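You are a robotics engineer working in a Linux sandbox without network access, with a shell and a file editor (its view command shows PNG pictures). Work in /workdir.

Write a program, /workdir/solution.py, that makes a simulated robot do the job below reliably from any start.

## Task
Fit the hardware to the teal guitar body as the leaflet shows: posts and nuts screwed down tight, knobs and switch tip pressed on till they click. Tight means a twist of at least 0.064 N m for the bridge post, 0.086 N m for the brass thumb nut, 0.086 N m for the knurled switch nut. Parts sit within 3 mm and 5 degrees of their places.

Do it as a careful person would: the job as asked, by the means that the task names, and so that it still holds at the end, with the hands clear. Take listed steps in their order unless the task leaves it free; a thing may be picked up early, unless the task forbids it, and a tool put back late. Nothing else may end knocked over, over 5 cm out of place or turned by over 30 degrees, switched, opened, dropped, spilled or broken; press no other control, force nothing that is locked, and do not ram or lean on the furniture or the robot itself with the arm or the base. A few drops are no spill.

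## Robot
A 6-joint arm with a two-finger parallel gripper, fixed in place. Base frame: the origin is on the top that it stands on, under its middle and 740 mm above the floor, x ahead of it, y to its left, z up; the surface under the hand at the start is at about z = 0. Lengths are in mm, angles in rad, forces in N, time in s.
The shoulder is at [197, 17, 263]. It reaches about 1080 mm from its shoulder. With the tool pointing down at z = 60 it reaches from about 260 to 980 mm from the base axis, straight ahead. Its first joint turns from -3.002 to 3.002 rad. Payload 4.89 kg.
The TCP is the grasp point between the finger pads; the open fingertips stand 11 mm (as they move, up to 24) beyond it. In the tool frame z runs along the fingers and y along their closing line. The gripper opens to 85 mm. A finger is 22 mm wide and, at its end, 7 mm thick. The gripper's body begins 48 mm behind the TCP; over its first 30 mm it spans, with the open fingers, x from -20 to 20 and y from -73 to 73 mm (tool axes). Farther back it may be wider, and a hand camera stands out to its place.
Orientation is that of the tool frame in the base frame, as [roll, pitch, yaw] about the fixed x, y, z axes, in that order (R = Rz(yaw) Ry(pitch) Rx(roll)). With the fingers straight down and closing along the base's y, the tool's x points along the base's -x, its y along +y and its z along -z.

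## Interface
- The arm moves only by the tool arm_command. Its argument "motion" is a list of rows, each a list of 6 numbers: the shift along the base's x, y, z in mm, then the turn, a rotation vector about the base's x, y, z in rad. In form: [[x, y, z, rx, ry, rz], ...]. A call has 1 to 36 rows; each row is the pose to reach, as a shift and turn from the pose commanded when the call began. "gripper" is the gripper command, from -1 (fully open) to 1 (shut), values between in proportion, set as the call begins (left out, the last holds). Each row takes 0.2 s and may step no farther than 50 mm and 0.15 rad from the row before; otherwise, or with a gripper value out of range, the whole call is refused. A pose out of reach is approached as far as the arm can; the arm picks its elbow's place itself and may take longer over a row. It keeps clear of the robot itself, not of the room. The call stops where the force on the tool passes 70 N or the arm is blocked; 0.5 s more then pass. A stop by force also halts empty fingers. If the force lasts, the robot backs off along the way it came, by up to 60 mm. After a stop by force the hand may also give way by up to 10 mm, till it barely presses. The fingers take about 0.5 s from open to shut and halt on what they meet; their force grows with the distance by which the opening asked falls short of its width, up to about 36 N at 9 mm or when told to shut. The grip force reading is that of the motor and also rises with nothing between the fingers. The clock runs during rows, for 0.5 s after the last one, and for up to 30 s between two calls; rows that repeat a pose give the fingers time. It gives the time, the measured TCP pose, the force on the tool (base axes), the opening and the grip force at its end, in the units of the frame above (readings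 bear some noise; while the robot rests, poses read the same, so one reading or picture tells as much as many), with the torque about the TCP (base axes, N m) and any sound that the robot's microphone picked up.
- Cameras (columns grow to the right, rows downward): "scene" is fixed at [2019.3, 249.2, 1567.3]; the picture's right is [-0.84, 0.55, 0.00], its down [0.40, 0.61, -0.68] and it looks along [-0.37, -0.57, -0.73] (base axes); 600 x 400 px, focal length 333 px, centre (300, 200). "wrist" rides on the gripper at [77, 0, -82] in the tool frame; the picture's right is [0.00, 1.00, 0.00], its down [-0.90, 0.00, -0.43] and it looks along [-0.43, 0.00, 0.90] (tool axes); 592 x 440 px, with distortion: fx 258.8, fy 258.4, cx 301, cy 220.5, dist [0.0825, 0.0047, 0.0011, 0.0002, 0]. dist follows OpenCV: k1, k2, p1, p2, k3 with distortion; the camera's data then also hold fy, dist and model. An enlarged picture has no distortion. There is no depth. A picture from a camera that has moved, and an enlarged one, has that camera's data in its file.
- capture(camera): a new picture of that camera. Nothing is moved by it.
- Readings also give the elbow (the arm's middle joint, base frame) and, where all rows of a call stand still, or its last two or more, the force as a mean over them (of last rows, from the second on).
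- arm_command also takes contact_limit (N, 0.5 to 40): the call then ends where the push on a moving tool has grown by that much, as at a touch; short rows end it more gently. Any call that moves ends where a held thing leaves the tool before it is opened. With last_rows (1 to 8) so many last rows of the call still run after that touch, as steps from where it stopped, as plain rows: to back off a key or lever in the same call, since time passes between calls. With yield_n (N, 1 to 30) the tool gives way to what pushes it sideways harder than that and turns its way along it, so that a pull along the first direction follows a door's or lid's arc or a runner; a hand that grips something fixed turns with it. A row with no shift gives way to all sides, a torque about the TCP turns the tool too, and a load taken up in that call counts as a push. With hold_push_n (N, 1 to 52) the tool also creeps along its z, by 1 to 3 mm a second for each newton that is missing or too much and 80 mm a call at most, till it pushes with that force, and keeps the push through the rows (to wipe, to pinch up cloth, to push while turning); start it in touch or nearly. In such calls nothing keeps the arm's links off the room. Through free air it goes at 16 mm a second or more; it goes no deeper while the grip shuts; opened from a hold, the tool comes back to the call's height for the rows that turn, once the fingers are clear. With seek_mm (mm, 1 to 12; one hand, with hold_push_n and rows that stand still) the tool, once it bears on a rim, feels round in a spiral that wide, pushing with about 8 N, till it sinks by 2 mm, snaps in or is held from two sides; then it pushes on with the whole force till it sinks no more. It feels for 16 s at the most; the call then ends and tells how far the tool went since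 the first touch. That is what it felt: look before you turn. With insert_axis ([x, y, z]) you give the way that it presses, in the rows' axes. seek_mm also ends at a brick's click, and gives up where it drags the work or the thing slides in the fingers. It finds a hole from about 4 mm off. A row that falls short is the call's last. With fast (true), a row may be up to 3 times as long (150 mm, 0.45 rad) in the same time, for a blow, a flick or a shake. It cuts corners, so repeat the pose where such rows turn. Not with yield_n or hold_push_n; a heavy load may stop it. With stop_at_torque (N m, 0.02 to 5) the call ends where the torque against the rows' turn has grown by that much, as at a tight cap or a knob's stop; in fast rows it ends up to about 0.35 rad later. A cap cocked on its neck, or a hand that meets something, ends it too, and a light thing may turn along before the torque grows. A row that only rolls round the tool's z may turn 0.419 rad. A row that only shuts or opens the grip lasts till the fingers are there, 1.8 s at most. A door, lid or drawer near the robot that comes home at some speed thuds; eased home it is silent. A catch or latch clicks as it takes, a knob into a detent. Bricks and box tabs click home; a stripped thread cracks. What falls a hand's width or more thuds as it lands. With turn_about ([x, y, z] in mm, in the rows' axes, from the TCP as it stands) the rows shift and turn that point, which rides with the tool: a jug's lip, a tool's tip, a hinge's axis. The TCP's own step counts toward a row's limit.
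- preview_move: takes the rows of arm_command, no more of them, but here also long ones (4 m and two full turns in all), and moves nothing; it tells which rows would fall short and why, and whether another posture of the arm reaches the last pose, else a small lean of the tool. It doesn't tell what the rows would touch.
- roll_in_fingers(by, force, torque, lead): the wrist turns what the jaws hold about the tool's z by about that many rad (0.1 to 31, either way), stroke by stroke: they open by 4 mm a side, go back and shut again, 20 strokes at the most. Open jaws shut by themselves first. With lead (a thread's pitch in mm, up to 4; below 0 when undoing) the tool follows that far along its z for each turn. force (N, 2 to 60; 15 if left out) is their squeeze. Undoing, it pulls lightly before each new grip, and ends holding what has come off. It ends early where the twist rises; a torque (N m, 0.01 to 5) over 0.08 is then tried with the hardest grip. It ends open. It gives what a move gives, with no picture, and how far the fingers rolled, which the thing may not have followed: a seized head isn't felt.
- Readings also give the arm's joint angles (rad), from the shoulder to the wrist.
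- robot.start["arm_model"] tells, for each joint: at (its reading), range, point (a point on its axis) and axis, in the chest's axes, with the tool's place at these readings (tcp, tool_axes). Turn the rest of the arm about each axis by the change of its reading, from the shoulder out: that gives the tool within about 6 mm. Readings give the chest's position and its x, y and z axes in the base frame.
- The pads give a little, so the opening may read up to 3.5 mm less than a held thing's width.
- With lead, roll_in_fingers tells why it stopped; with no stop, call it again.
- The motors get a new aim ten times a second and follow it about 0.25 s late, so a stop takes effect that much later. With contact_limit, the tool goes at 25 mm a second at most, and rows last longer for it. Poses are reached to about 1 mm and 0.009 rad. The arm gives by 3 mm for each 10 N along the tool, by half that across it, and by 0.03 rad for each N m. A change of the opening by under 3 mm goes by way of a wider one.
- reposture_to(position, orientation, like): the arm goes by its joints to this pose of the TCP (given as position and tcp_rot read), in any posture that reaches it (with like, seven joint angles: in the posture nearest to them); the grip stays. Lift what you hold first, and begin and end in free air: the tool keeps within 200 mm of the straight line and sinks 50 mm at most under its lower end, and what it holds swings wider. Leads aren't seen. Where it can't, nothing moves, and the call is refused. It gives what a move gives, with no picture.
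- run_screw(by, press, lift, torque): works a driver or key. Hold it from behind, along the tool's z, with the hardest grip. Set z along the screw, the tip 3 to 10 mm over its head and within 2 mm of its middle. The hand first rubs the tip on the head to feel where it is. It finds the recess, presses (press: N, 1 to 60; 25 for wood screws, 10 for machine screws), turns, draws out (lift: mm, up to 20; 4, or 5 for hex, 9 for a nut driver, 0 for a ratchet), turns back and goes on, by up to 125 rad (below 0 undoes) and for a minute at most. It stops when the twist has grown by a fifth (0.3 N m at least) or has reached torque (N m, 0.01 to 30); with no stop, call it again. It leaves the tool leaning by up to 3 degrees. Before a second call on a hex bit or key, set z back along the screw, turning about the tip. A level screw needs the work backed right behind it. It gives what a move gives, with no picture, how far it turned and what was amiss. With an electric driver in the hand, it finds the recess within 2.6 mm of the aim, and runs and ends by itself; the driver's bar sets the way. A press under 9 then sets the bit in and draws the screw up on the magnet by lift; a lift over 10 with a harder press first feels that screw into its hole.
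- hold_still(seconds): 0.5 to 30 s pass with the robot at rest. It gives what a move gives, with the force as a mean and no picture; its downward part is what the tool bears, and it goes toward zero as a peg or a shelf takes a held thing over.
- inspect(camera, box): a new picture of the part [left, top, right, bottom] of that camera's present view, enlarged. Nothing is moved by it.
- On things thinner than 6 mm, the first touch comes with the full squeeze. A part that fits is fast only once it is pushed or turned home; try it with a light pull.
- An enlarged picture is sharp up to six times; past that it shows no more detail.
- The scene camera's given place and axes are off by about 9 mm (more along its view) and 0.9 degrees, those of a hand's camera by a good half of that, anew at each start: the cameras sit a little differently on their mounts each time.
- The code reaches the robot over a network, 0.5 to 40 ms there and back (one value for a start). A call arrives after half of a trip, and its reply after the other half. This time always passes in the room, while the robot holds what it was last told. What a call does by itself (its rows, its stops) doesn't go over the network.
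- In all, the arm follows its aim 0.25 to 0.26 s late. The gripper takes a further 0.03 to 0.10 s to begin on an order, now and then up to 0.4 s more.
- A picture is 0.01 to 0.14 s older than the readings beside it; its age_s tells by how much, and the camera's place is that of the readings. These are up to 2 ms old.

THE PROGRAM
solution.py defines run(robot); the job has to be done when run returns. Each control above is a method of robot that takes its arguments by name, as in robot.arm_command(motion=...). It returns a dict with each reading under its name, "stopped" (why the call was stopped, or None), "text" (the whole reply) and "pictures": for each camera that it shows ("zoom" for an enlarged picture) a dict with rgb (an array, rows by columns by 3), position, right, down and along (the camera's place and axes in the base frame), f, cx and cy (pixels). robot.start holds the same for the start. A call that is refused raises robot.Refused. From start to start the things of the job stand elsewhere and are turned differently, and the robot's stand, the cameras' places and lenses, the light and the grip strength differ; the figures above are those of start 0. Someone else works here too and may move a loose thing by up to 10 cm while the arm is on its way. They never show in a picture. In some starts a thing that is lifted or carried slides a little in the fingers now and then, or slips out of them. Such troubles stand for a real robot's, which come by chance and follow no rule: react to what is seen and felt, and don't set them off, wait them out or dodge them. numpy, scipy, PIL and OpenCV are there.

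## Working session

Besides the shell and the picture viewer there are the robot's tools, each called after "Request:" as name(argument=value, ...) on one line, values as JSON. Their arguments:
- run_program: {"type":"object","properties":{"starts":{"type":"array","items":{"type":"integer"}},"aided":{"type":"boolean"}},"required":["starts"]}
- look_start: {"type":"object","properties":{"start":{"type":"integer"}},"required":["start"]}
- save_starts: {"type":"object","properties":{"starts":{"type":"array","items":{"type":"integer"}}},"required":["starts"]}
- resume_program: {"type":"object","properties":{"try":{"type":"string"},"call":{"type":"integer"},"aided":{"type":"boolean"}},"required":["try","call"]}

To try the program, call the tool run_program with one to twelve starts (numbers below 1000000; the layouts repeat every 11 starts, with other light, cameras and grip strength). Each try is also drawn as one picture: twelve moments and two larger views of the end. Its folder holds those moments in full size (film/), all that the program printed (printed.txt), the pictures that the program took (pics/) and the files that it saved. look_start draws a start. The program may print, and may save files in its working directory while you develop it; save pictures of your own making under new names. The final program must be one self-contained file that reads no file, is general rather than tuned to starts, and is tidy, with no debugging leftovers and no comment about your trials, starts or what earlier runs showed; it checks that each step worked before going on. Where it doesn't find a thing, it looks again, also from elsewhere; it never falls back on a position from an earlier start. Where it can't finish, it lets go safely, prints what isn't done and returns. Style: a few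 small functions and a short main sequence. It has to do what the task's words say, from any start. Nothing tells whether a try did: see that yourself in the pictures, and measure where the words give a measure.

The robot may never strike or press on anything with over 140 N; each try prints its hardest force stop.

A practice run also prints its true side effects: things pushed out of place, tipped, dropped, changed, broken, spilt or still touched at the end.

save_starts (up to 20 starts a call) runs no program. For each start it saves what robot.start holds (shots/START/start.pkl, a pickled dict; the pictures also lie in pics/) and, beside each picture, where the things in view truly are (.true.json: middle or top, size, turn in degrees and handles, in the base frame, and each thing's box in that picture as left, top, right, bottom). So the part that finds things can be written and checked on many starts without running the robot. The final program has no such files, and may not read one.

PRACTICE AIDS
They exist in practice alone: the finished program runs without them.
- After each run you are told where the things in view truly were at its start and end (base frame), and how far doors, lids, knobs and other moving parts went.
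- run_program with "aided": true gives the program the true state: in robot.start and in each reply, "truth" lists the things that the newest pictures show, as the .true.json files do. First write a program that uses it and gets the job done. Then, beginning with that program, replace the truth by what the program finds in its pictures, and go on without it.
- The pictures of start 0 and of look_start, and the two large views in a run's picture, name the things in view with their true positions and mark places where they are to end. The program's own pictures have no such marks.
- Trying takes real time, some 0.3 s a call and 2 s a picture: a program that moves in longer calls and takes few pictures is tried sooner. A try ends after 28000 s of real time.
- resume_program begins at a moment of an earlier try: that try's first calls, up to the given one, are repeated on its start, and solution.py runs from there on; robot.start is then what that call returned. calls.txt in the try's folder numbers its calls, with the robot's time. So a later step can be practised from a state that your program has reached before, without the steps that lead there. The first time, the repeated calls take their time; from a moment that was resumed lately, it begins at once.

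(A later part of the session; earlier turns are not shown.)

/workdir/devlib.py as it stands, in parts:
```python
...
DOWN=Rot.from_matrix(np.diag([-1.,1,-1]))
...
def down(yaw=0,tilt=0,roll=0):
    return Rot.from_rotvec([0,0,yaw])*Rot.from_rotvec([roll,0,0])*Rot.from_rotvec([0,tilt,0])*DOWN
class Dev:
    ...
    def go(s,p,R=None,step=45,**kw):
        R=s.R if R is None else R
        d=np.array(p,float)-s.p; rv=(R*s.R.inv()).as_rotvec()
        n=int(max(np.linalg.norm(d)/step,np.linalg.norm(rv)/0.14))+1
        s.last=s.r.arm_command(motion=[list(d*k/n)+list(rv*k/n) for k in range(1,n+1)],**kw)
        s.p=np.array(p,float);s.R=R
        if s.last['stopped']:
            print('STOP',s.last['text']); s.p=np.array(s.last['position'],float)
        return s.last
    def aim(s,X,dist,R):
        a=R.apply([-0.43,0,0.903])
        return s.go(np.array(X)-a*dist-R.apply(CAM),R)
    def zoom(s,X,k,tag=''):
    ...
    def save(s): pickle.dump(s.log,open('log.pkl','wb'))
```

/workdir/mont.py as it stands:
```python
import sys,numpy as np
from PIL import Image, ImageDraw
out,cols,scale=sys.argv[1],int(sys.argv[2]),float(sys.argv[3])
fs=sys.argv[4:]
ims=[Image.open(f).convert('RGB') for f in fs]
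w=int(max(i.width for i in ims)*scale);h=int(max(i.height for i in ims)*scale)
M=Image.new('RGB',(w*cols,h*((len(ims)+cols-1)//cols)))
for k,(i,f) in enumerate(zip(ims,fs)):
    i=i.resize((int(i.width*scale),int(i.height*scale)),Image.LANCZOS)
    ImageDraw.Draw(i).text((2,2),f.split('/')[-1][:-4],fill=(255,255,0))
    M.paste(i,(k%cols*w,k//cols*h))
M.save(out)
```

View /workdir/v/a.png

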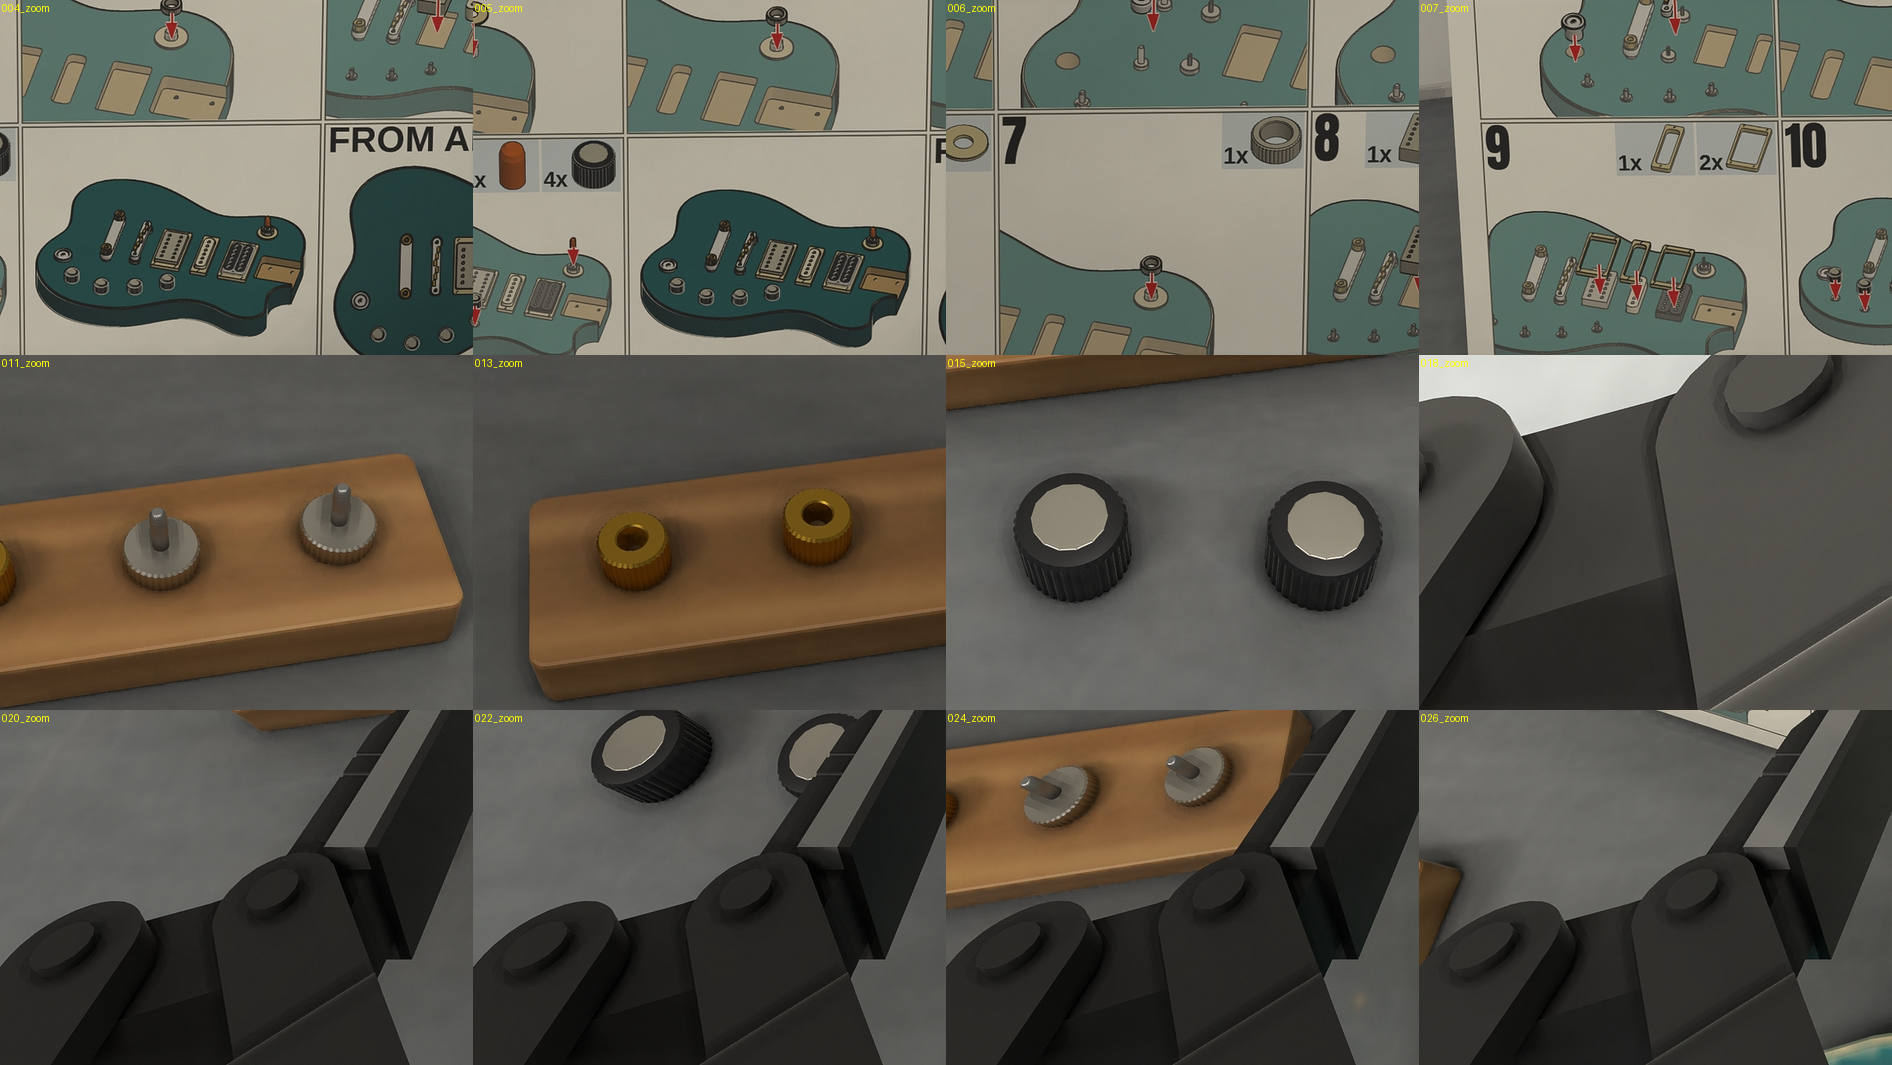

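View /workdir/v/b.png

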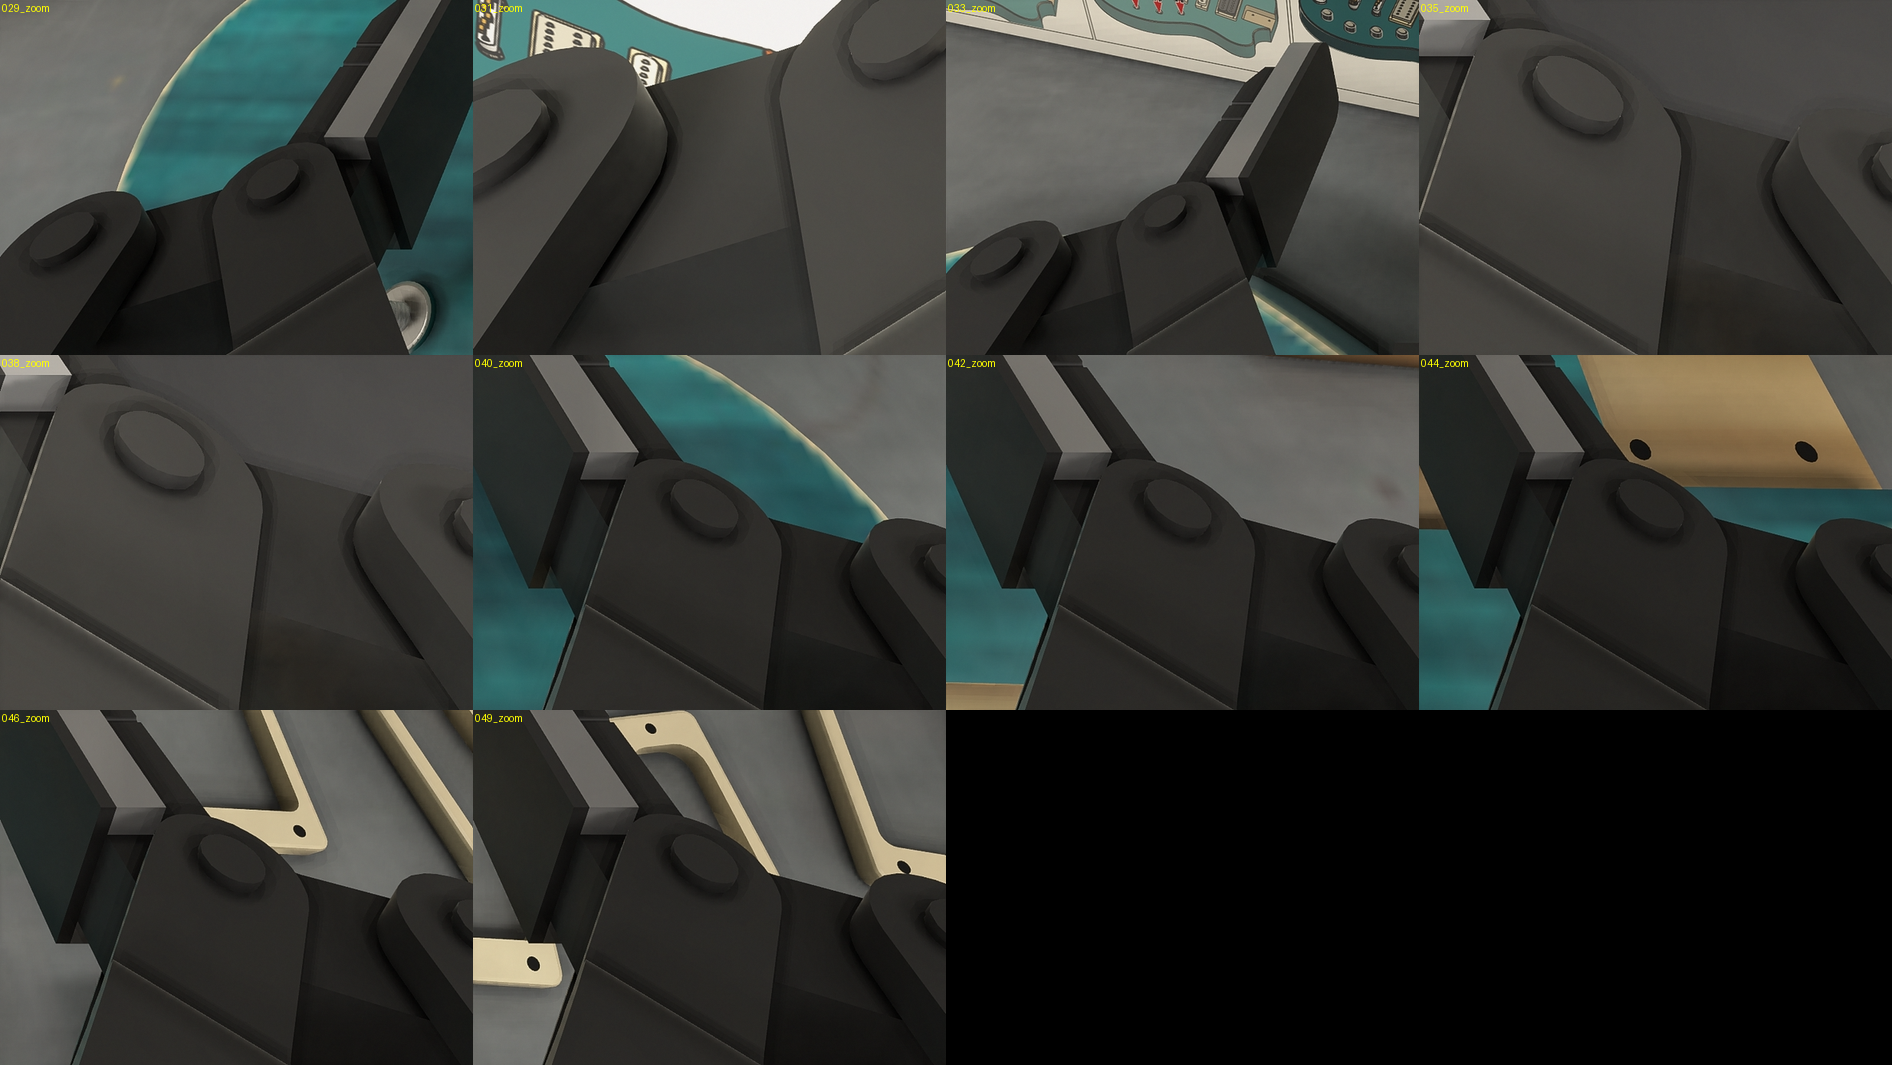

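View /workdir/runs/006_start0/film.png

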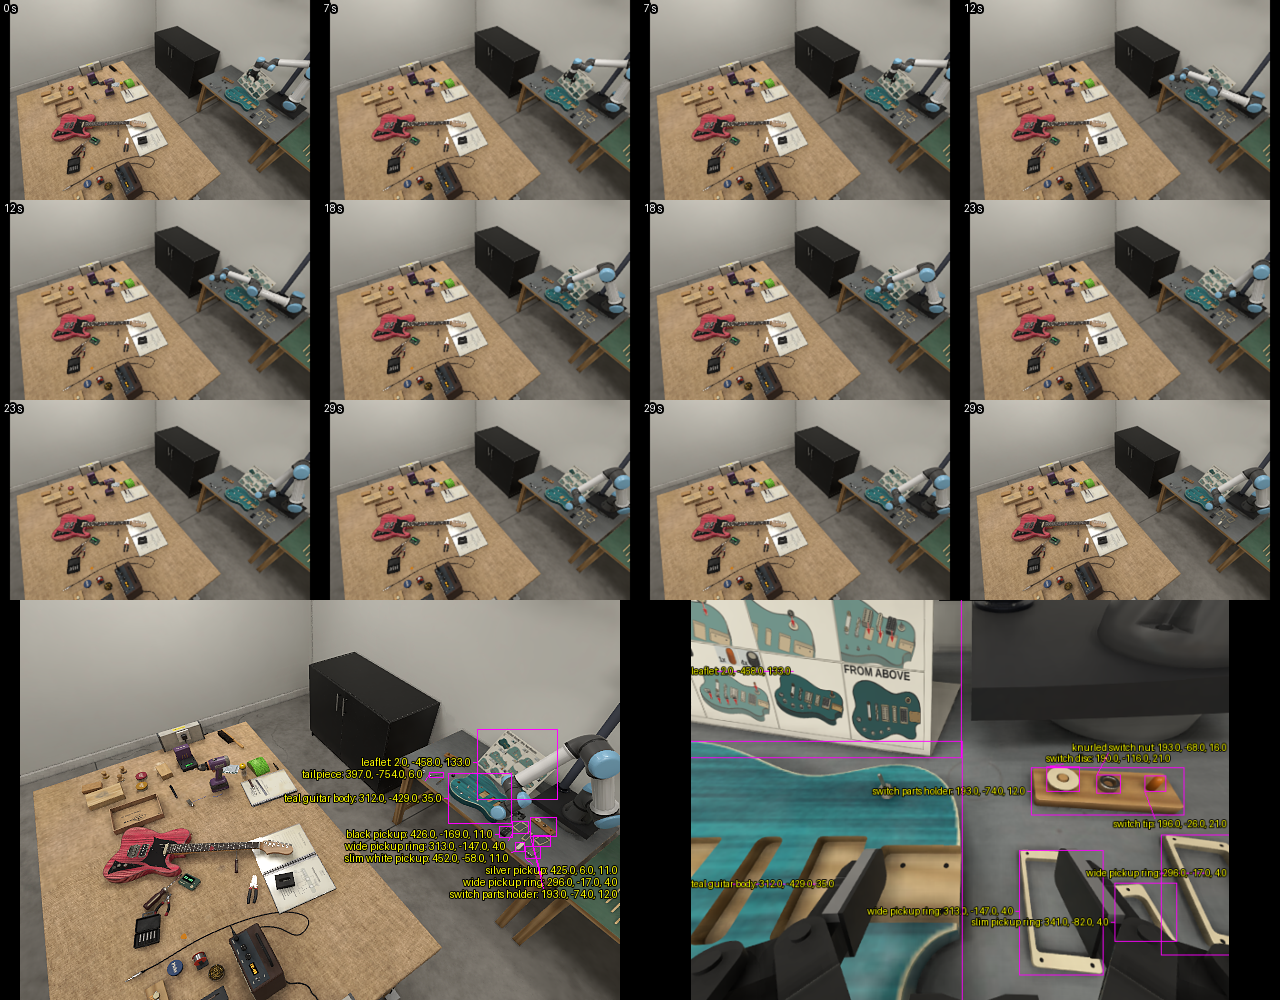

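```bash
cd /workdir; python3 - <<'E'
import pickle,numpy as np
from scipy.spatial.transform import Rotation as Rot
np.set_printoptions(precision=2,suppress=True,linewidth=200)
L=pickle.load(open('runs/006_start0/log.pkl','rb'))
for e in L[:12]:
    r=e['read'];p=e['pic']
    R=Rot.from_euler('xyz',r['tcp_rot']).as_matrix()
    C=np.array([p['right'],p['down'],p['along']]).T
    print(r['position'],r['elbow'],R.T@(p['position']-r['position']),Rot.from_matrix(R.T@C).as_rotvec(degrees=True),p['f'],p['cx'],p['cy'],p['age_s'])
print(L[8]['read']['text']); print(L[8]['own'])
for s in (0,4,5,8,15,1000):
    d=pickle.load(open(f'shots/{s}/start.pkl','rb')); print(s,d['chest position'],d['arm_model']['point'][:2])
E
```

```text
[288.4, -549.7, 171.5] [231.1, -327.7, 472.1] [ 77.13  -0.01 -80.97] [-20.13 -20.03  88.44] 258.8 301.0 220.5 0.051
[288.4, -549.7, 171.5] [231.1, -327.7, 472.1] [ 77.11  -0.18 -81.12] [-20.07 -19.97  88.38] 1295.1 12.9 266.1 0.024
[288.4, -549.7, 171.5] [231.1, -327.7, 472.1] [ 77.08  -0.66 -81.25] [-19.97 -19.91  88.29] 1296.2 177.7 278.1 0.05
[288.4, -549.7, 171.5] [231.1, -327.7, 472.1] [ 77.16  -0.73 -81.39] [-19.96 -19.89  88.26] 1311.7 51.1 591.3 0.033
[288.4, -549.7, 171.5] [231.1, -327.7, 472.1] [ 77.16  -0.63 -81.36] [-19.95 -19.88  88.26] 1298.5 815.7 252.7 0.05
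[254.5, -748.0, 95.6] [199.0, -372.7, 412.9] [ 76.66   0.16 -80.87] [-20.01 -20.08  88.41] 1243.0 288.4 231.7 0.045
[263.8, -809.9, 93.6] [204.6, -400.6, 265.2] [ 77.5   -0.01 -81.1 ] [-19.97 -20.13  88.48] 1244.0 403.7 225.8 0.033
[298.2, -790.4, 88.4] [221.3, -394.3, 265.8] [ 77.27  -0.02 -81.1 ] [-20.06 -20.05  88.52] 1247.6 317.9 44.5 0.048
[301.0, -789.5, 88.9] [220.8, -389.8, 265.1] [ 77.38   0.38 -81.17] [-19.95 -20.08  88.51] 1638.5 1528.6 -838.1 0.034
[231.0, -728.9, 83.6] [190.6, -364.8, 442.6] [ 77.18   0.03 -81.06] [-20.   -20.11  88.48] 814.8 878.4 -203.4 0.03
[257.7, -666.4, 83.2] [202.4, -335.5, 479.2] [ 77.18  -0.28 -81.28] [-20.02 -20.01  88.51] 814.8 878.4 -203.4 0.039
[175.0, -575.5, 121.3] [157.9, -275.0, 569.8] [ 77.37  -0.28 -81.28] [-20.15 -20.03  88.54] 814.8 878.4 -203.4 0.023
clock: 12.1
position: [301.0, -789.5, 88.9]
tcp_rot: [-3.14, -1.094, -3.131]
ft_force: [0.4, -0.5, 0.4]
wrist_torque: [0.01, 0.02, -0.01]
grip_width: 85.1
grip_force: 0.0
joint angles: [-1.194, 1.569, 0.0, 0.019, 0.984, 2.552, -0.876]
elbow: [220.8, -389.8, 265.1]
out of reach, approached as far as the arm can: row 1 (row 1: joint 3 at its end (1 is at the shoulder); short by 35.0 mm and 0.0 rad)
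joints allow a turn about the tool's z of: [3.84, -2.094]
chest position: [0.2, -0.0, 263.0]
chest axes: [[1.0, 0.0, 0.0], [0.0, 1.0, 0.0], [0.0, 0.0, 1.0]]
{'stopped': None, 'text': '6.33 times; it has an f, cx and cy of its own', '6.33 times; it has an f, cx and cy of its own': ''}
0 [0.2, -0.1, 263.0] [[60.0, 0.0, 0.0], [197.0, 16.6, 0.0]]
4 [0.1, -0.1, 262.8] [[60.0, 0.0, 0.0], [-46.4, 87.9, 0.0]]
5 [0.0, -0.1, 262.9] [[60.0, 0.0, 0.0], [194.0, -33.1, 0.0]]
8 [-0.0, 0.0, 263.0] [[60.0, 0.0, 0.0], [-47.9, 86.0, 0.0]]
15 [0.0, -0.1, 263.0] [[60.0, 0.0, 0.0], [117.0, 125.7, 0.0]]
1000 [-0.3, -0.1, 263.1] [[60.0, 0.0, 0.0], [195.1, -28.2, 0.0]]
```

```bash
cd /workdir; python3 - <<'E'
import pickle,numpy as np
L=pickle.load(open('runs/006_start0/log.pkl','rb'))
print([e['read']['position'] for e in L[12:]])
E
python3 - <<'E'
import re
s=open('/workdir/devlib.py').read()
s=s.replace("""        if s.last['stopped']:
            print('STOP',s.last['text']); s.p=np.array(s.last['position'],float)""","""        if s.last['stopped'] or 'out of reach' in s.last['text']:
            print('STOP',p,s.last['text']); s.p=np.array(s.last['position'],float); s.R=Rot.from_euler('xyz',s.last['tcp_rot'])""")
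open('/workdir/devlib.py','w').write(s)
E
cat > e1.py <<'E'
def run(robot):
    d=Dev(robot)
    for P in ([330,-450,300],[330,-450,250],[331,-450,250],[332,-450,250],[332,-449,250],[332,-449,249],[400,-450,250],[332,-449,249],[332,-549,249],[332,-449,249]):
        r=d.go(P,down()); print(P,np.array(r['position'])-P,r['tcp_rot'],r['ft_force'],r['wrist_torque'])
        for k in range(3):
            r=robot.hold_still(seconds=0.5); print('    ',np.array(r['position'])-P,r['tcp_rot'],r['ft_force'],r['wrist_torque'])
    for k in range(4):
        c=robot.inspect(camera='wrist',box=[250,150,350,225])['pictures']['zoom']; print(c['position'],c['along'].tolist(),c['right'].tolist(),c['f'],c['cx'],c['cy'])
    print(robot.preview_move(motion=[[100,-400,-200,0,0,0]]))
    for X,k,y in (([465,-813,13],5,1.9),([397,-754,6],2.5,2.0),([423,-689,6],2.5,2.0),
       ([340,-600,45],2.5,2),([290,-510,45],2.5,1),([400,-480,45],2.5,1),([235,-290,50],5,0),([310,-400,45],2,0),([192,-95,19],4,0),([195,-45,19],4,0),([313,-147,4],3,0),([341,-82,4],3,0),([426,-169,11],3,0),([452,-58,11],3,0),([425,6,11],3,0)):
        R=down(y,1.0 if y<1.5 else 0.9)
        d.aim(X,250,R); d.zoom(X,k*1.2)
    d.save()
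E
cat devlib.py e1.py > solution.py
```

```text
[[123.2, -485.8, 122.5], [233.5, -453.8, 121.5], [68.5, -265.4, 127.5], [144.6, -376.2, 122.8], [101.1, -266.3, 113.4], [101.3, -266.4, 113.2], [218.7, -369.8, 97.9], [247.1, -303.9, 97.4], [333.5, -392.4, 104.9], [359.8, -280.4, 106.6], [331.9, -216.0, 107.0]]
```

Request:
run_program(starts=[0])

```text
start 0: the program ran to its end; ended at 62 s after 75 calls; force stops 0; side effects: none; picture: runs/007_start0/film.png
truly, at the start (base frame, mm): black pickup middle [426.0, -169.0, 11.0], turned 95.0 degrees; wide pickup ring middle [313.0, -147.0, 4.0], turned 88.0 degrees; slim white pickup middle [452.0, -58.0, 11.0], turned 97.0 degrees; slim pickup ring middle [341.0, -82.0, 4.0], turned 97.0 degrees; silver pickup middle [425.0, 6.0, 11.0], turned 87.0 degrees; wide pickup ring middle [296.0, -17.0, 4.0], turned 82.0 degrees; saddle bridge middle [423.0, -689.0, 6.0], turned 98.0 degrees; tailpiece middle [397.0, -754.0, 6.0], turned 71.0 degrees; jack cup middle [465.0, -813.0, 13.0], turned 116.0 degrees; switch disc middle [190.0, -116.0, 21.0], turned 86.0 degrees; bridge post middle [154.0, -767.0, 19.0], turned 99.0 degrees; bridge post middle [147.0, -726.0, 19.0], turned 99.0 degrees; brass thumb nut middle [160.0, -809.0, 21.0], turned 99.0 degrees; control knob middle [304.0, -681.0, 8.0], turned 89.0 degrees; control knob middle [233.0, -769.0, 8.0], turned 112.0 degrees; control knob middle [231.0, -822.0, 8.0], turned 54.0 degrees
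truly, at the end (base frame, mm): black pickup middle [426.0, -169.0, 11.0], turned 95.0 degrees; wide pickup ring middle [313.0, -147.0, 4.0], turned 88.0 degrees; slim white pickup middle [452.0, -58.0, 11.0], turned 97.0 degrees; slim pickup ring middle [341.0, -82.0, 4.0], turned 97.0 degrees; silver pickup middle [425.0, 6.0, 11.0], turned 87.0 degrees; wide pickup ring middle [296.0, -17.0, 4.0], turned 82.0 degrees; tailpiece middle [397.0, -754.0, 6.0], turned 71.0 degrees; switch disc middle [190.0, -116.0, 21.0], turned 86.0 degrees; knurled switch nut middle [193.0, -68.0, 16.0], turned 86.0 degrees; switch tip middle [196.0, -26.0, 21.0], turned 86.0 degrees; switch parts holder middle [193.0, -74.0, 12.0], turned 86.0 degrees
0.0004, 1.0, -0.0022] 1536.2 301.8 417.2
{'stopped': None, 'text': 'every row is in reach', 'every row is in reach': '', 'pictures': {}}
STOP [ 434.73 -724.38  126.25] clock: 43.8
position: [430.7, -712.8, 131.2]
tcp_rot: [-3.084, -0.869, -1.37]
ft_force: [0.1, -0.8, 0.0]
wrist_torque: [0.01, -0.02, 0.01]
grip_width: 85.1
grip_force: 0.0
joint angles: [-1.248, 0.873, 0.0, 1.677, 3.419, 1.606, -3.063]
elbow: [171.3, -306.4, 536.4]
out of reach, approached as far as the arm can: row 15 (row 15: joint 6 at its end (1 is at the shoulder); short by 15.0 mm and 0.105 rad)
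joints allow a turn about the tool's z of: [6.109, 0.0]
chest position: [0.2, -0.0, 263.0]
chest axes: [[1.0, -0.0001, 0.0], [0.0001, 1.0, 0.0], [0.0, 0.0, 1.0]]
STOP [ 358.03 -668.85  119.25] clock: 44.6
position: [424.1, -706.6, 130.8]
tcp_rot: [-3.063, -0.869, -1.386]
ft_force: [0.5, -0.9, 0.7]
wrist_torque: [0.01, -0.02, -0.03]
grip_width: 85.1
grip_force: 0.0
joint angles: [-1.258, 0.862, 0.0, 1.709, 3.442, 1.59, -3.06]
elbow: [166.5, -303.5, 539.8]
out of reach, approached as far as the arm can: row 1 (row 1: joint 6 at its end (1 is at the shoulder); short by 34.0 mm and 0.087 rad)
joints allow a turn about the tool's z of: [6.109, 0.0]
chest position: [0.2, -0.0, 263.0]
chest axes: [[1.0, 0.0, 0.0], [0.0, 1.0, 0.0], [0.0, 0.0, 1.0]]
STOP [ 384.03 -603.85  119.25] clock: 45.4
position: [421.2, -694.9, 128.7]
tcp_rot: [-3.052, -0.877, -1.386]
ft_force: [0.0, 0.0, -0.1]
wrist_torque: [0.0, 0.02, -0.02]
grip_width: 85.1
grip_force: 0.0
joint angles: [-1.262, 0.853, 0.0, 1.749, 3.48, 1.578, -3.063]
elbow: [162.2, -305.3, 541.3]
out of reach, approached as far as the arm can: row 1 (row 1: joint 6 at its end (1 is at the shoulder); short by 24.0 mm and 0.052 rad)
joints allow a turn about the tool's z of: [6.109, 0.0]
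chest position: [0.2, -0.0, 263.0]
chest axes: [[1.0, 0.0, 0.0], [0.0, 1.0, 0.0], [0.0, 0.0, 1.0]]
STOP [ 301.03 -514.85  158.25] clock: 46.1
position: [410.9, -676.3, 132.2]
tcp_rot: [-3.042, -0.882, -1.393]
ft_force: [0.0, 0.5, 0.6]
wrist_torque: [-0.01, 0.01, 0.02]
grip_width: 85.1
grip_force: 0.0
joint angles: [-1.271, 0.822, 0.0, 1.82, 3.529, 1.566, -3.065]
elbow: [157.8, -294.6, 550.5]
out of reach, approached as far as the arm can: row 1 (row 1: joint 6 at its end (1 is at the shoulder); short by 23.0 mm and 0.035 rad)
joints allow a turn about the tool's z of: [6.109, 0.0]
chest position: [0.2, -0.0, 263.0]
chest axes: [[1.0, 0.0, 0.0], [0.0, 1.0, 0.0], [0.0, 0.0, 1.0]]
```

```bash
cd /workdir; head -45 runs/007_start0/printed.txt | cut -c1-200; python3 mont.py v/a.png 4 0.8 $(ls runs/007_start0/pics/*zoom.png | tail -15)
```

```text
[330, -450, 300] [ 0.6  1.  -0.7] [-3.141, -0.005, -3.141] [-0.2, 0.0, -0.2] [-0.01, 0.01, -0.01]
     [ 0.5  1.  -0.3] [-3.141, 0.0, 3.142] [-0.5, 0.2, 0.4] [-0.04, -0.03, 0.0]
     [ 0.5  1.  -0.3] [-3.141, 0.0, 3.142] [-0.3, 0.4, 0.7] [0.03, -0.01, -0.04]
     [ 0.5  1.  -0.3] [-3.141, 0.0, 3.142] [-0.7, 0.3, 0.3] [-0.04, 0.03, 0.01]
[330, -450, 250] [ 0.1 -0.2  0. ] [3.14, 0.0, 3.142] [0.1, -0.1, -0.1] [-0.02, -0.02, 0.0]
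     [ 0.1 -0.1  0.4] [-3.141, 0.0, 3.142] [-0.5, 0.9, 0.3] [-0.03, -0.02, 0.01]
     [ 0.1 -0.1  0.3] [-3.141, 0.0, 3.142] [-0.1, -0.7, 0.1] [0.02, 0.01, -0.01]
     [ 0.1 -0.1  0.3] [-3.141, 0.0, 3.142] [1.1, 0.4, -0.4] [-0.01, -0.03, 0.01]
[331, -450, 250] [ 0.1  0.  -0.7] [-3.141, 0.0, 3.142] [0.0, -0.2, 0.1] [0.0, -0.01, 0.0]
     [ 0.  -0.1 -0.5] [-3.141, 0.0, 3.142] [-0.2, 0.2, -0.1] [0.0, 0.02, -0.01]
     [ 0.  -0.1 -0.5] [-3.141, 0.0, 3.142] [-0.1, 0.1, 0.2] [-0.02, -0.03, -0.01]
     [ 0.   0.  -0.5] [-3.141, 0.0, 3.142] [-0.4, -0.6, 0.3] [0.01, 0.02, -0.02]
[332, -450, 250] [ 0.5  0.4 -0.5] [-3.141, 0.0, 3.142] [0.3, -0.7, 0.7] [0.02, -0.01, 0.02]
     [ 0.   0.3 -0.5] [-3.141, 0.0, 3.142] [0.3, 0.3, 0.2] [0.01, 0.01, -0.01]
     [ 0.   0.3 -0.5] [-3.141, 0.0, 3.142] [0.2, -0.6, 0.2] [0.01, -0.01, -0.01]
     [ 0.   0.3 -0.5] [-3.141, 0.0, 3.142] [-0.1, 0.5, -1.2] [0.02, 0.01, 0.01]
[332, -449, 250] [ 0.5  0.2 -0.5] [-3.141, 0.0, 3.142] [0.5, 0.4, 0.3] [-0.01, 0.0, 0.0]
     [ 0.5  0.1 -0.5] [-3.141, 0.0, 3.142] [0.3, -0.6, 0.6] [-0.02, -0.02, 0.02]
     [ 0.5  0.1 -0.5] [-3.141, 0.0, 3.142] [0.7, -0.4, 0.3] [0.01, -0.01, 0.02]
     [ 0.5  0.1 -0.5] [-3.141, 0.0, 3.142] [-0.4, -0.3, 1.2] [0.03, 0.02, 0.01]
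[332, -449, 249] [ 0.6  0.  -0.4] [-3.141, 0.0, 3.142] [-0.7, 1.0, -0.4] [0.02, 0.02, 0.0]
     [ 0.6  0.  -0.3] [-3.141, 0.0, 3.142] [0.4, -0.7, 0.4] [0.0, -0.02, 0.03]
     [ 0.6  0.  -0.3] [-3.141, 0.0, 3.142] [0.0, 0.0, 0.4] [-0.01, 0.0, 0.01]
     [ 0.6  0.  -0.4] [-3.141, 0.0, 3.142] [-0.3, 0.1, -0.5] [0.02, -0.01, -0.05]
[400, -450, 250] [-1.1 -0.9  0.5] [-3.141, -0.002, -3.14] [-0.2, 0.6, 0.1] [0.01, 0.0, 0.01]
     [-1.  -0.6  0.4] [-3.141, 0.0, 3.142] [0.1, 0.0, 0.0] [-0.01, -0.01, 0.03]
     [-1.  -0.6  0.4] [-3.141, 0.0, 3.142] [-0.5, -0.5, -0.5] [-0.01, -0.02, 0.02]
     [-1.  -0.6  0.4] [-3.141, 0.0, 3.142] [0.0, -0.5, 0.3] [0.0, 0.03, 0.0]
[332, -449, 249] [-2.3  0.1  1.7] [-3.141, 0.004, 3.141] [-0.7, 0.5, 0.1] [0.05, -0.04, 0.0]
     [-2.  -0.1  1.6] [-3.142, 0.0, 3.141] [-0.1, 0.1, 0.0] [0.02, 0.05, 0.0]
     [-2.  -0.1  1.6] [-3.142, 0.0, 3.141] [0.0, -0.4, 0.0] [0.01, -0.03, -0.01]
     [-2.  -0.1  1.6] [-3.142, 0.0, 3.141] [0.2, 0.1, 0.8] [0.02, -0.01, 0.01]
[332, -549, 249] [-0.7 -1.4  0.4] [3.138, 0.0, -3.141] [0.5, -0.2, 0.1] [-0.02, 0.02, -0.04]
     [-1.1 -1.2 -0.2] [3.141, 0.0, 3.142] [0.8, -0.3, 1.2] [0.02, 0.04, 0.0]
     [-1.1 -1.2 -0.2] [3.141, 0.0, 3.142] [0.3, 0.8, 0.4] [0.0, -0.01, 0.02]
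     [-1.1 -1.2 -0.2] [3.141, 0.0, 3.142] [-0.8, 0.7, 0.4] [-0.01, 0.04, 0.03]
[332, -449, 249] [ 0.6  0.1 -0.5] [-3.138, 0.0, -3.142] [-0.6, 0.3, 0.0] [-0.03, -0.03, -0.01]
     [ 0.6 -0.6 -0.3] [-3.141, 0.0, -3.142] [0.0, -0.6, -0.5] [0.0, 0.0, -0.04]
     [ 0.6 -0.6 -0.3] [-3.141, 0.0, -3.142] [0.2, 0.0, 0.3] [-0.01, 0.01, 0.0]
     [ 0.6 -0.6 -0.3] [-3.141, 0.0, -3.142] [-0.3, -0.1, 0.3] [0.0, -0.03, -0.05]
[ 255.1 -449.5  330.3] [0.4316, -0.0022, -0.9021] [0.0004, 1.0, -0.0022] 1536.2 301.8 417.2
[ 255.1 -449.5  330.3] [0.4316, -0.0022, -0.9021] [0.0004, 1.0, -0.0022] 1536.2 301.8 417.2
[ 255.1 -449.5  330.3] [0.4316, -0.0022, -0.9021] [0.0004, 1.0, -0.0022] 1536.2 301.8 417.2
[ 255.1 -449.5  330.3] [0.4316, -0.0022, -0.9021] [0.0004, 1.0, -0.0022] 1536.2 301.8 417.2
{'stopped': None, 'text': 'every row is in reach', 'every row is in reach': '', 'pictures': {}}
```

View /workdir/v/a.png

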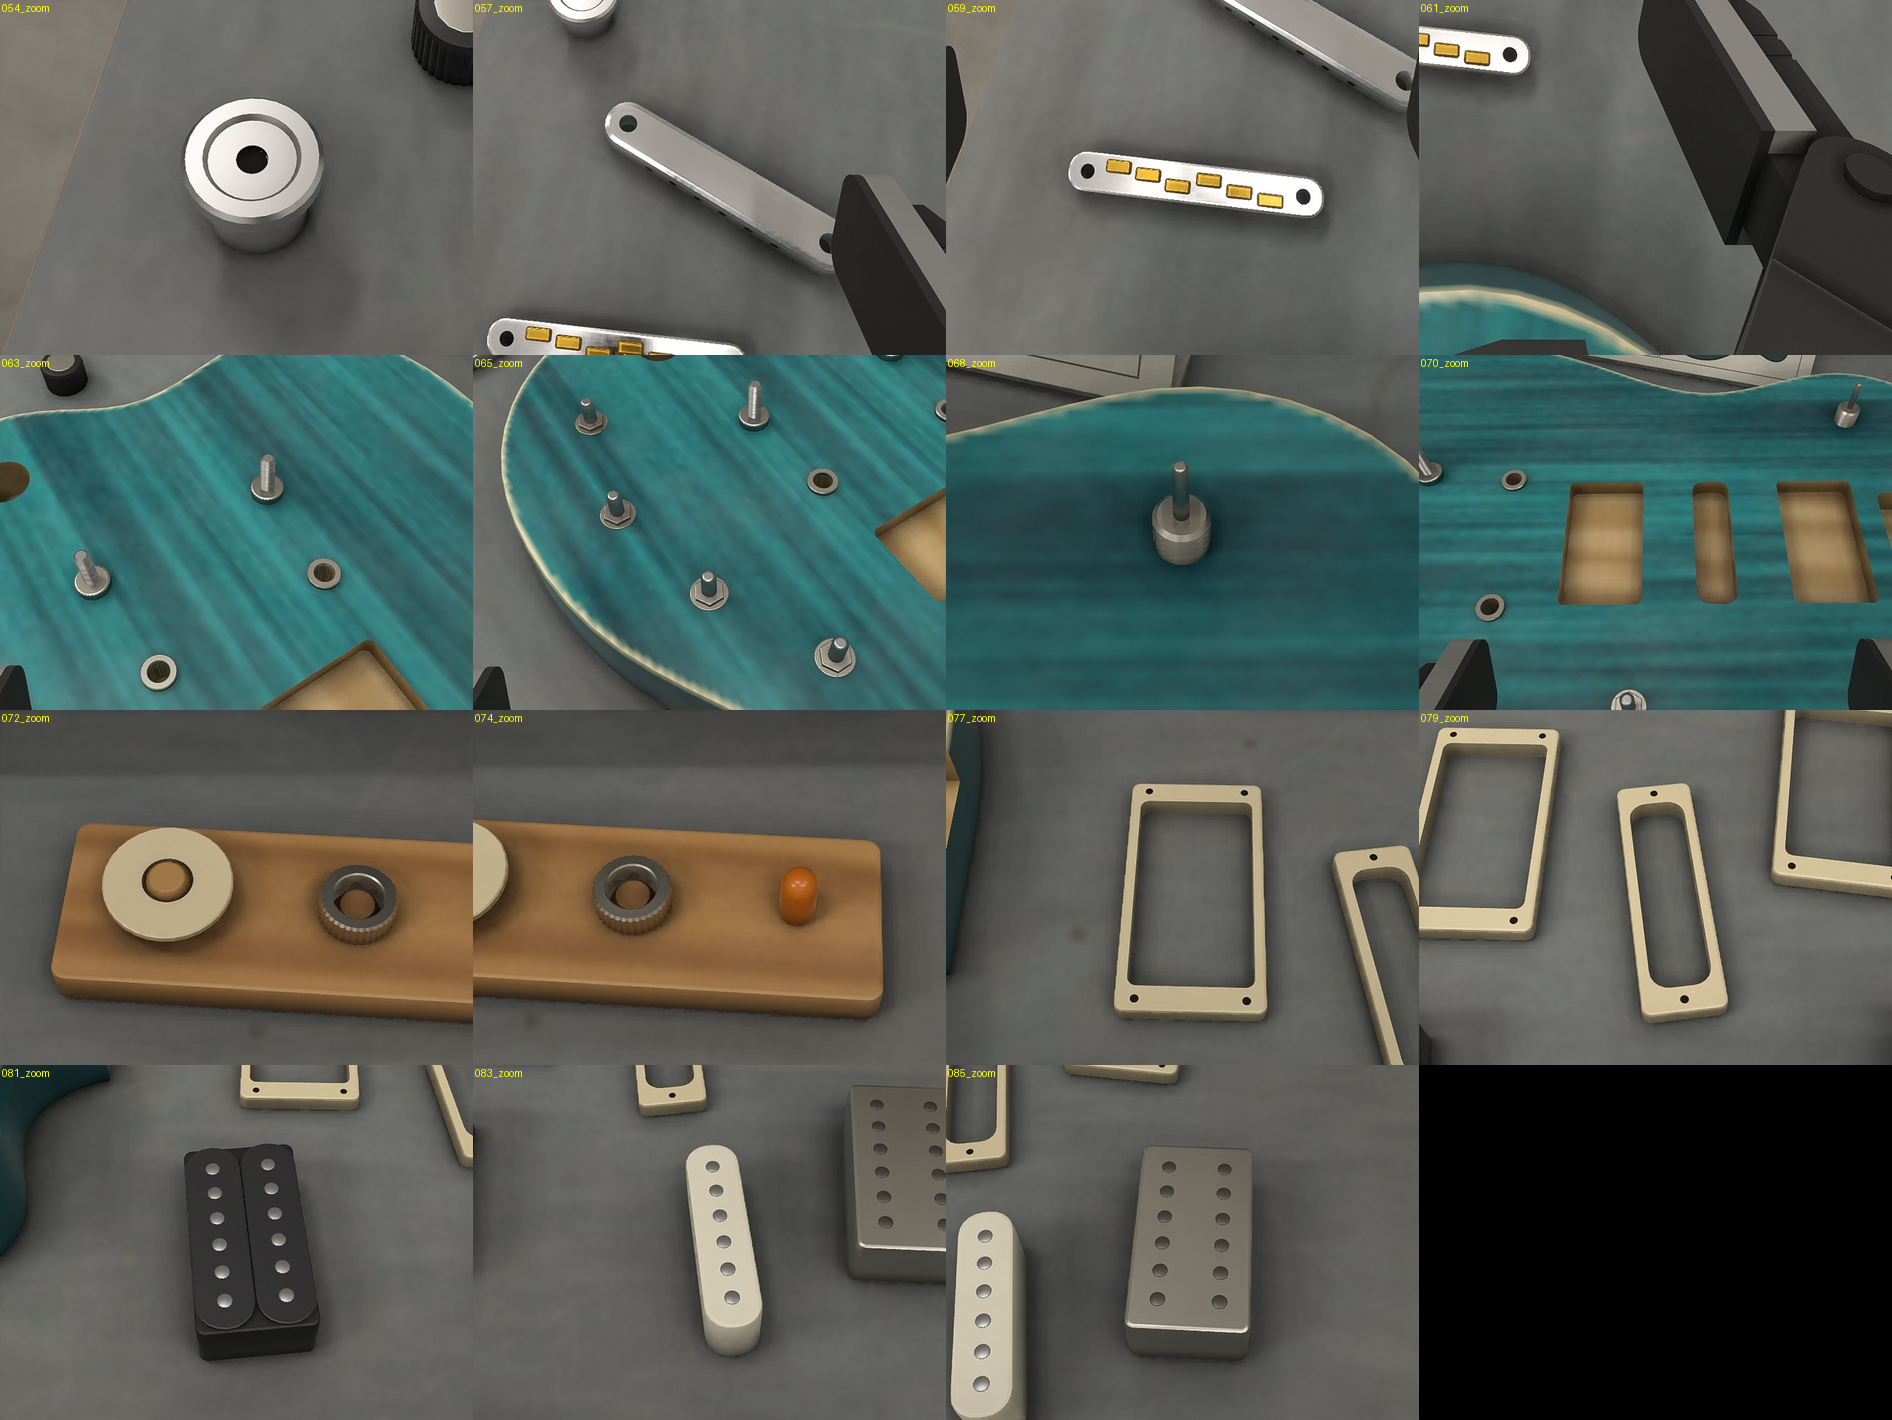

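```bash
cd /workdir; cat > e1.py <<'E'
def run(robot):
    d=Dev(robot)
    rng=np.random.default_rng(1)
    P=np.array([300,-505,130.])
    def shot(tag):
        d.last=robot.hold_still(seconds=0.5)
        r=robot.inspect(camera='wrist',box=[250,150,350,225])
        d.log.append(dict(tag=tag,cmd=d.p,pic=r['pictures']['zoom'],read={k:v for k,v in d.last.items() if k!='pictures'}))
    d.go(P,down()); shot('0')
    for k in range(10):
        d.go(P+rng.uniform(-1,1,3)); shot('small')
    for k in range(10):
        d.go(P+rng.uniform(-1,1,3)*[60,60,0]+[0,0,40]); d.go(P); shot('big')
    for k in range(4):
        d.go(P); shot('zero')
    d.save()
E
cat devlib.py e1.py > solution.py
```

```text
(no output)
```

Request:
run_program(starts=[0])

```text
start 0: the program ran to its end; ended at 57 s after 85 calls; force stops 0; side effects: none; picture: runs/008_start0/film.png
truly, at the start (base frame, mm): black pickup middle [426.0, -169.0, 11.0], turned 95.0 degrees; wide pickup ring middle [313.0, -147.0, 4.0], turned 88.0 degrees; slim white pickup middle [452.0, -58.0, 11.0], turned 97.0 degrees; slim pickup ring middle [341.0, -82.0, 4.0], turned 97.0 degrees; silver pickup middle [425.0, 6.0, 11.0], turned 87.0 degrees; wide pickup ring middle [296.0, -17.0, 4.0], turned 82.0 degrees; saddle bridge middle [423.0, -689.0, 6.0], turned 98.0 degrees; tailpiece middle [397.0, -754.0, 6.0], turned 71.0 degrees; jack cup middle [465.0, -813.0, 13.0], turned 116.0 degrees; switch disc middle [190.0, -116.0, 21.0], turned 86.0 degrees; bridge post middle [154.0, -767.0, 19.0], turned 99.0 degrees; bridge post middle [147.0, -726.0, 19.0], turned 99.0 degrees; brass thumb nut middle [160.0, -809.0, 21.0], turned 99.0 degrees; control knob middle [304.0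, -681.0, 8.0], turned 89.0 degrees; control knob middle [233.0, -769.0, 8.0], turned 112.0 degrees; control knob middle [231.0, -822.0, 8.0], turned 54.0 degrees
truly, at the end (base frame, mm): black pickup middle [426.0, -169.0, 11.0], turned 95.0 degrees; wide pickup ring middle [313.0, -147.0, 4.0], turned 88.0 degrees; slim white pickup middle [452.0, -58.0, 11.0], turned 97.0 degrees; silver pickup middle [425.0, 6.0, 11.0], turned 87.0 degrees; wide pickup ring middle [296.0, -17.0, 4.0], turned 82.0 degrees; saddle bridge middle [423.0, -689.0, 6.0], turned 98.0 degrees; tailpiece middle [397.0, -754.0, 6.0], turned 71.0 degrees; jack cup middle [465.0, -813.0, 13.0], turned 116.0 degrees; control knob middle [304.0, -681.0, 8.0], turned 89.0 degrees; teal guitar body middle [312.0, -429.0, 35.0], turned 90.0 degrees; leaflet middle [19.0, -475.0, 133.0], turned 74.0 degrees; post holder middle [157.0, -788.0, 11.0], turned 99.0 degrees
```

```bash
cd /workdir; python3 - <<'E'
import pickle,numpy as np,cv2
np.set_printoptions(precision=2,suppress=True,linewidth=200)
L=pickle.load(open('runs/008_start0/log.pkl','rb'))
def rect(p,z=45,c=(275,-505),s=0.1,n=300):
    g=(np.arange(n)-n/2+.5)*s
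    X=np.stack([np.add.outer(g+c[0],0*g),np.add.outer(0*g,g+c[1]),np.full((n,n),z)],-1)-p['position']
    w=X@p['along']; u=p['cx']+p['f']*(X@p['right'])/w; v=p['cy']+p['f']*(X@p['down'])/w
    return cv2.remap(p['rgb'],u.astype('f4'),v.astype('f4'),cv2.INTER_LINEAR)
ref=cv2.cvtColor(rect(L[0]['pic']),cv2.COLOR_RGB2GRAY).astype('f4')
cv2.imwrite('v/a.png',np.hstack([L[0]['pic']['rgb'][:300,:,::-1],rect(L[0]['pic'])[...,::-1]]))
for e in L:
    g=cv2.cvtColor(rect(e['pic']),cv2.COLOR_RGB2GRAY).astype('f4')
    W=np.eye(2,3,dtype='f4'); 
    (dx,dy),_=cv2.phaseCorrelate(ref,g); W[:,2]=dx,dy
    cc,W=cv2.findTransformECC(ref,g,W,cv2.MOTION_TRANSLATION)
    print(e['tag'],'read-cmd',np.array(e['read']['position'])-e['cmd'],'cam-read',e['pic']['position']-e['read']['position'],e['pic']['along']*1000,'img shift',W[::-1,2]*.1)
E
```

```text
0 read-cmd [ 0.8  1.1 -0.7] cam-read [-77.4  -0.1  81.7] [ 431.7   -2.2 -902.1] img shift [-0. -0.]
small read-cmd [ 0.58 -0.   -0.89] cam-read [-77.1   0.   81.8] [ 431.7   -2.1 -902. ] img shift [ 0.17 -0.14]
small read-cmd [ 0.3  -0.12 -1.55] cam-read [-77.6  -0.1  81.8] [ 431.5   -2.3 -902.1] img shift [-0.08 -0.26]
small read-cmd [ 0.54 -0.32 -0.9 ] cam-read [-77.6  -0.1  81.6] [ 431.7   -2.3 -902. ] img shift [-0.11 -0.24]
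small read-cmd [ 0.74 -0.01 -1.08] cam-read [-77.2   0.   81.9] [ 431.5   -2.1 -902.1] img shift [ 0.26 -0.09]
small read-cmd [ 0.04 -0.08 -0.61] cam-read [-77.2   0.   81.9] [ 431.5   -2.1 -902.1] img shift [ 0.17 -0.09]
small read-cmd [ 0.09 -0.17  0.29] cam-read [-77.2  -0.1  81.7] [ 431.5   -2.2 -902.1] img shift [ 0.17 -0.17]
small read-cmd [ 0.19 -0.12 -0.  ] cam-read [-77.6   0.2  81.7] [ 431.7   -2.1 -902. ] img shift [-0.13  0.07]
small read-cmd [0.24 0.13 0.04] cam-read [-77.5   0.   81.7] [ 431.7   -2.1 -902. ] img shift [-0.12  0.01]
small read-cmd [ 0.28 -0.15  0.92] cam-read [-77.4   0.1  81.8] [ 431.6   -2.2 -902.1] img shift [ 0.03 -0.02]
small read-cmd [-0.15  0.08  0.06] cam-read [-77.4  -0.1  81.7] [ 431.4   -2.2 -902.2] img shift [-0.18 -0.25]
big read-cmd [ 0.6 -0.5 -0.2] cam-read [-77.2   0.   81.9] [ 431.6   -2.  -902.1] img shift [0.2  0.05]
big read-cmd [-0.6 -0.5  1.2] cam-read [-77.2   0.3  81.5] [ 431.7   -2.5 -902. ] img shift [ 0.22 -0.  ]
big read-cmd [-1.3  0.6 -0.8] cam-read [-77.3   0.   81.7] [ 431.8   -2.1 -902. ] img shift [ 0.04 -0.07]
big read-cmd [ 0.5 -0.4 -2.9] cam-read [-77.3   0.2  81.7] [ 431.5   -2.1 -902.1] img shift [0.14 0.03]
big read-cmd [-1.   0.1 -0.3] cam-read [-77.4   0.2  81.7] [ 431.4   -2.1 -902.2] img shift [0.02 0.07]
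big read-cmd [-2.2 -0.6  0. ] cam-read [-77.5  -0.2  81.8] [ 431.4   -2.5 -902.2] img shift [ 0.12 -0.15]
big read-cmd [-2.8 -0.6 -0.5] cam-read [-77.7  -0.1  81.8] [ 431.6   -2.4 -902. ] img shift [-0.06 -0.22]
big read-cmd [0.8 0.6 0.5] cam-read [-77.4   0.   81.5] [ 431.6   -2.3 -902.1] img shift [ 0.11 -0.19]
big read-cmd [ 0.1  0.2 -1. ] cam-read [-77.2   0.3  81.9] [ 431.6   -2.1 -902. ] img shift [0.16 0.03]
big read-cmd [-1.3 -0.9 -0.1] cam-read [-77.2   0.   81.7] [ 431.7   -2.3 -902.1] img shift [0.27 0.02]
zero read-cmd [-1.3 -0.9 -0.1] cam-read [-77.2   0.   81.7] [ 431.7   -2.2 -902.1] img shift [0.27 0.04]
zero read-cmd [-1.3 -0.9 -0.1] cam-read [-77.2   0.   81.7] [ 431.7   -2.2 -902.1] img shift [0.27 0.04]
zero read-cmd [-1.3 -0.9 -0.2] cam-read [-77.2   0.   81.8] [ 431.7   -2.2 -902.1] img shift [0.28 0.03]
zero read-cmd [-1.3 -0.9 -0.2] cam-read [-77.2   0.   81.8] [ 431.7   -2.2 -902.1] img shift [0.28 0.03]
```

```bash
cd /workdir; cat > e1.py <<'E'
def run(robot):
    d=Dev(robot)
    sc=robot.start['pictures']['scene']
    def px(X):
        q=np.array(X)-sc['position']; w=q@sc['along']; return sc['cx']+sc['f']*(q@sc['right'])/w, sc['cy']+sc['f']*(q@sc['down'])/w, w
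    left=d.p[1]>-100 and any(t['centre'][1]>200 for t in robot.start['truth'])
    u,v,w=px([250,100,150] if left else [150,-300,150]); s=sc['f']*600/w
    robot.inspect(camera='scene',box=[max(0,u-s),max(0,v-s*2/3),min(600,u+s),min(400,v+s*2/3)])
    if left: return
    d.go([380,-150,250],down())
    for X in ([190,-116,42],[193,-68,36],[196,-26,40],[230,-68,36],[260,-68,36],[296,-17,20]):
        for tilt in (0,0.15,0.3,0.45,0.6):
          for yaw in (0,np.pi/2,np.pi):
            az=np.arctan2(X[1],X[0]-60)
            R=Rot.from_rotvec([0,0,az])*Rot.from_rotvec([0,tilt,0])*Rot.from_rotvec([0,0,-yaw])*DOWN
            rv=(R*d.R.inv()).as_rotvec()
            if yaw==np.pi and rv[2]>0: rv=rv-rv/np.linalg.norm(rv)*2*np.pi
            r=robot.preview_move(motion=[[0,0,0]+list(rv),list(np.array(X)+[0,0,100]-d.p)+list(rv),list(np.array(X)-d.p)+list(rv)])
            print(X,tilt,round(yaw,1),r['text'].replace('\n',' | ')[:330])
E
cat devlib.py e1.py > solution.py
```

```text
(no output)
```

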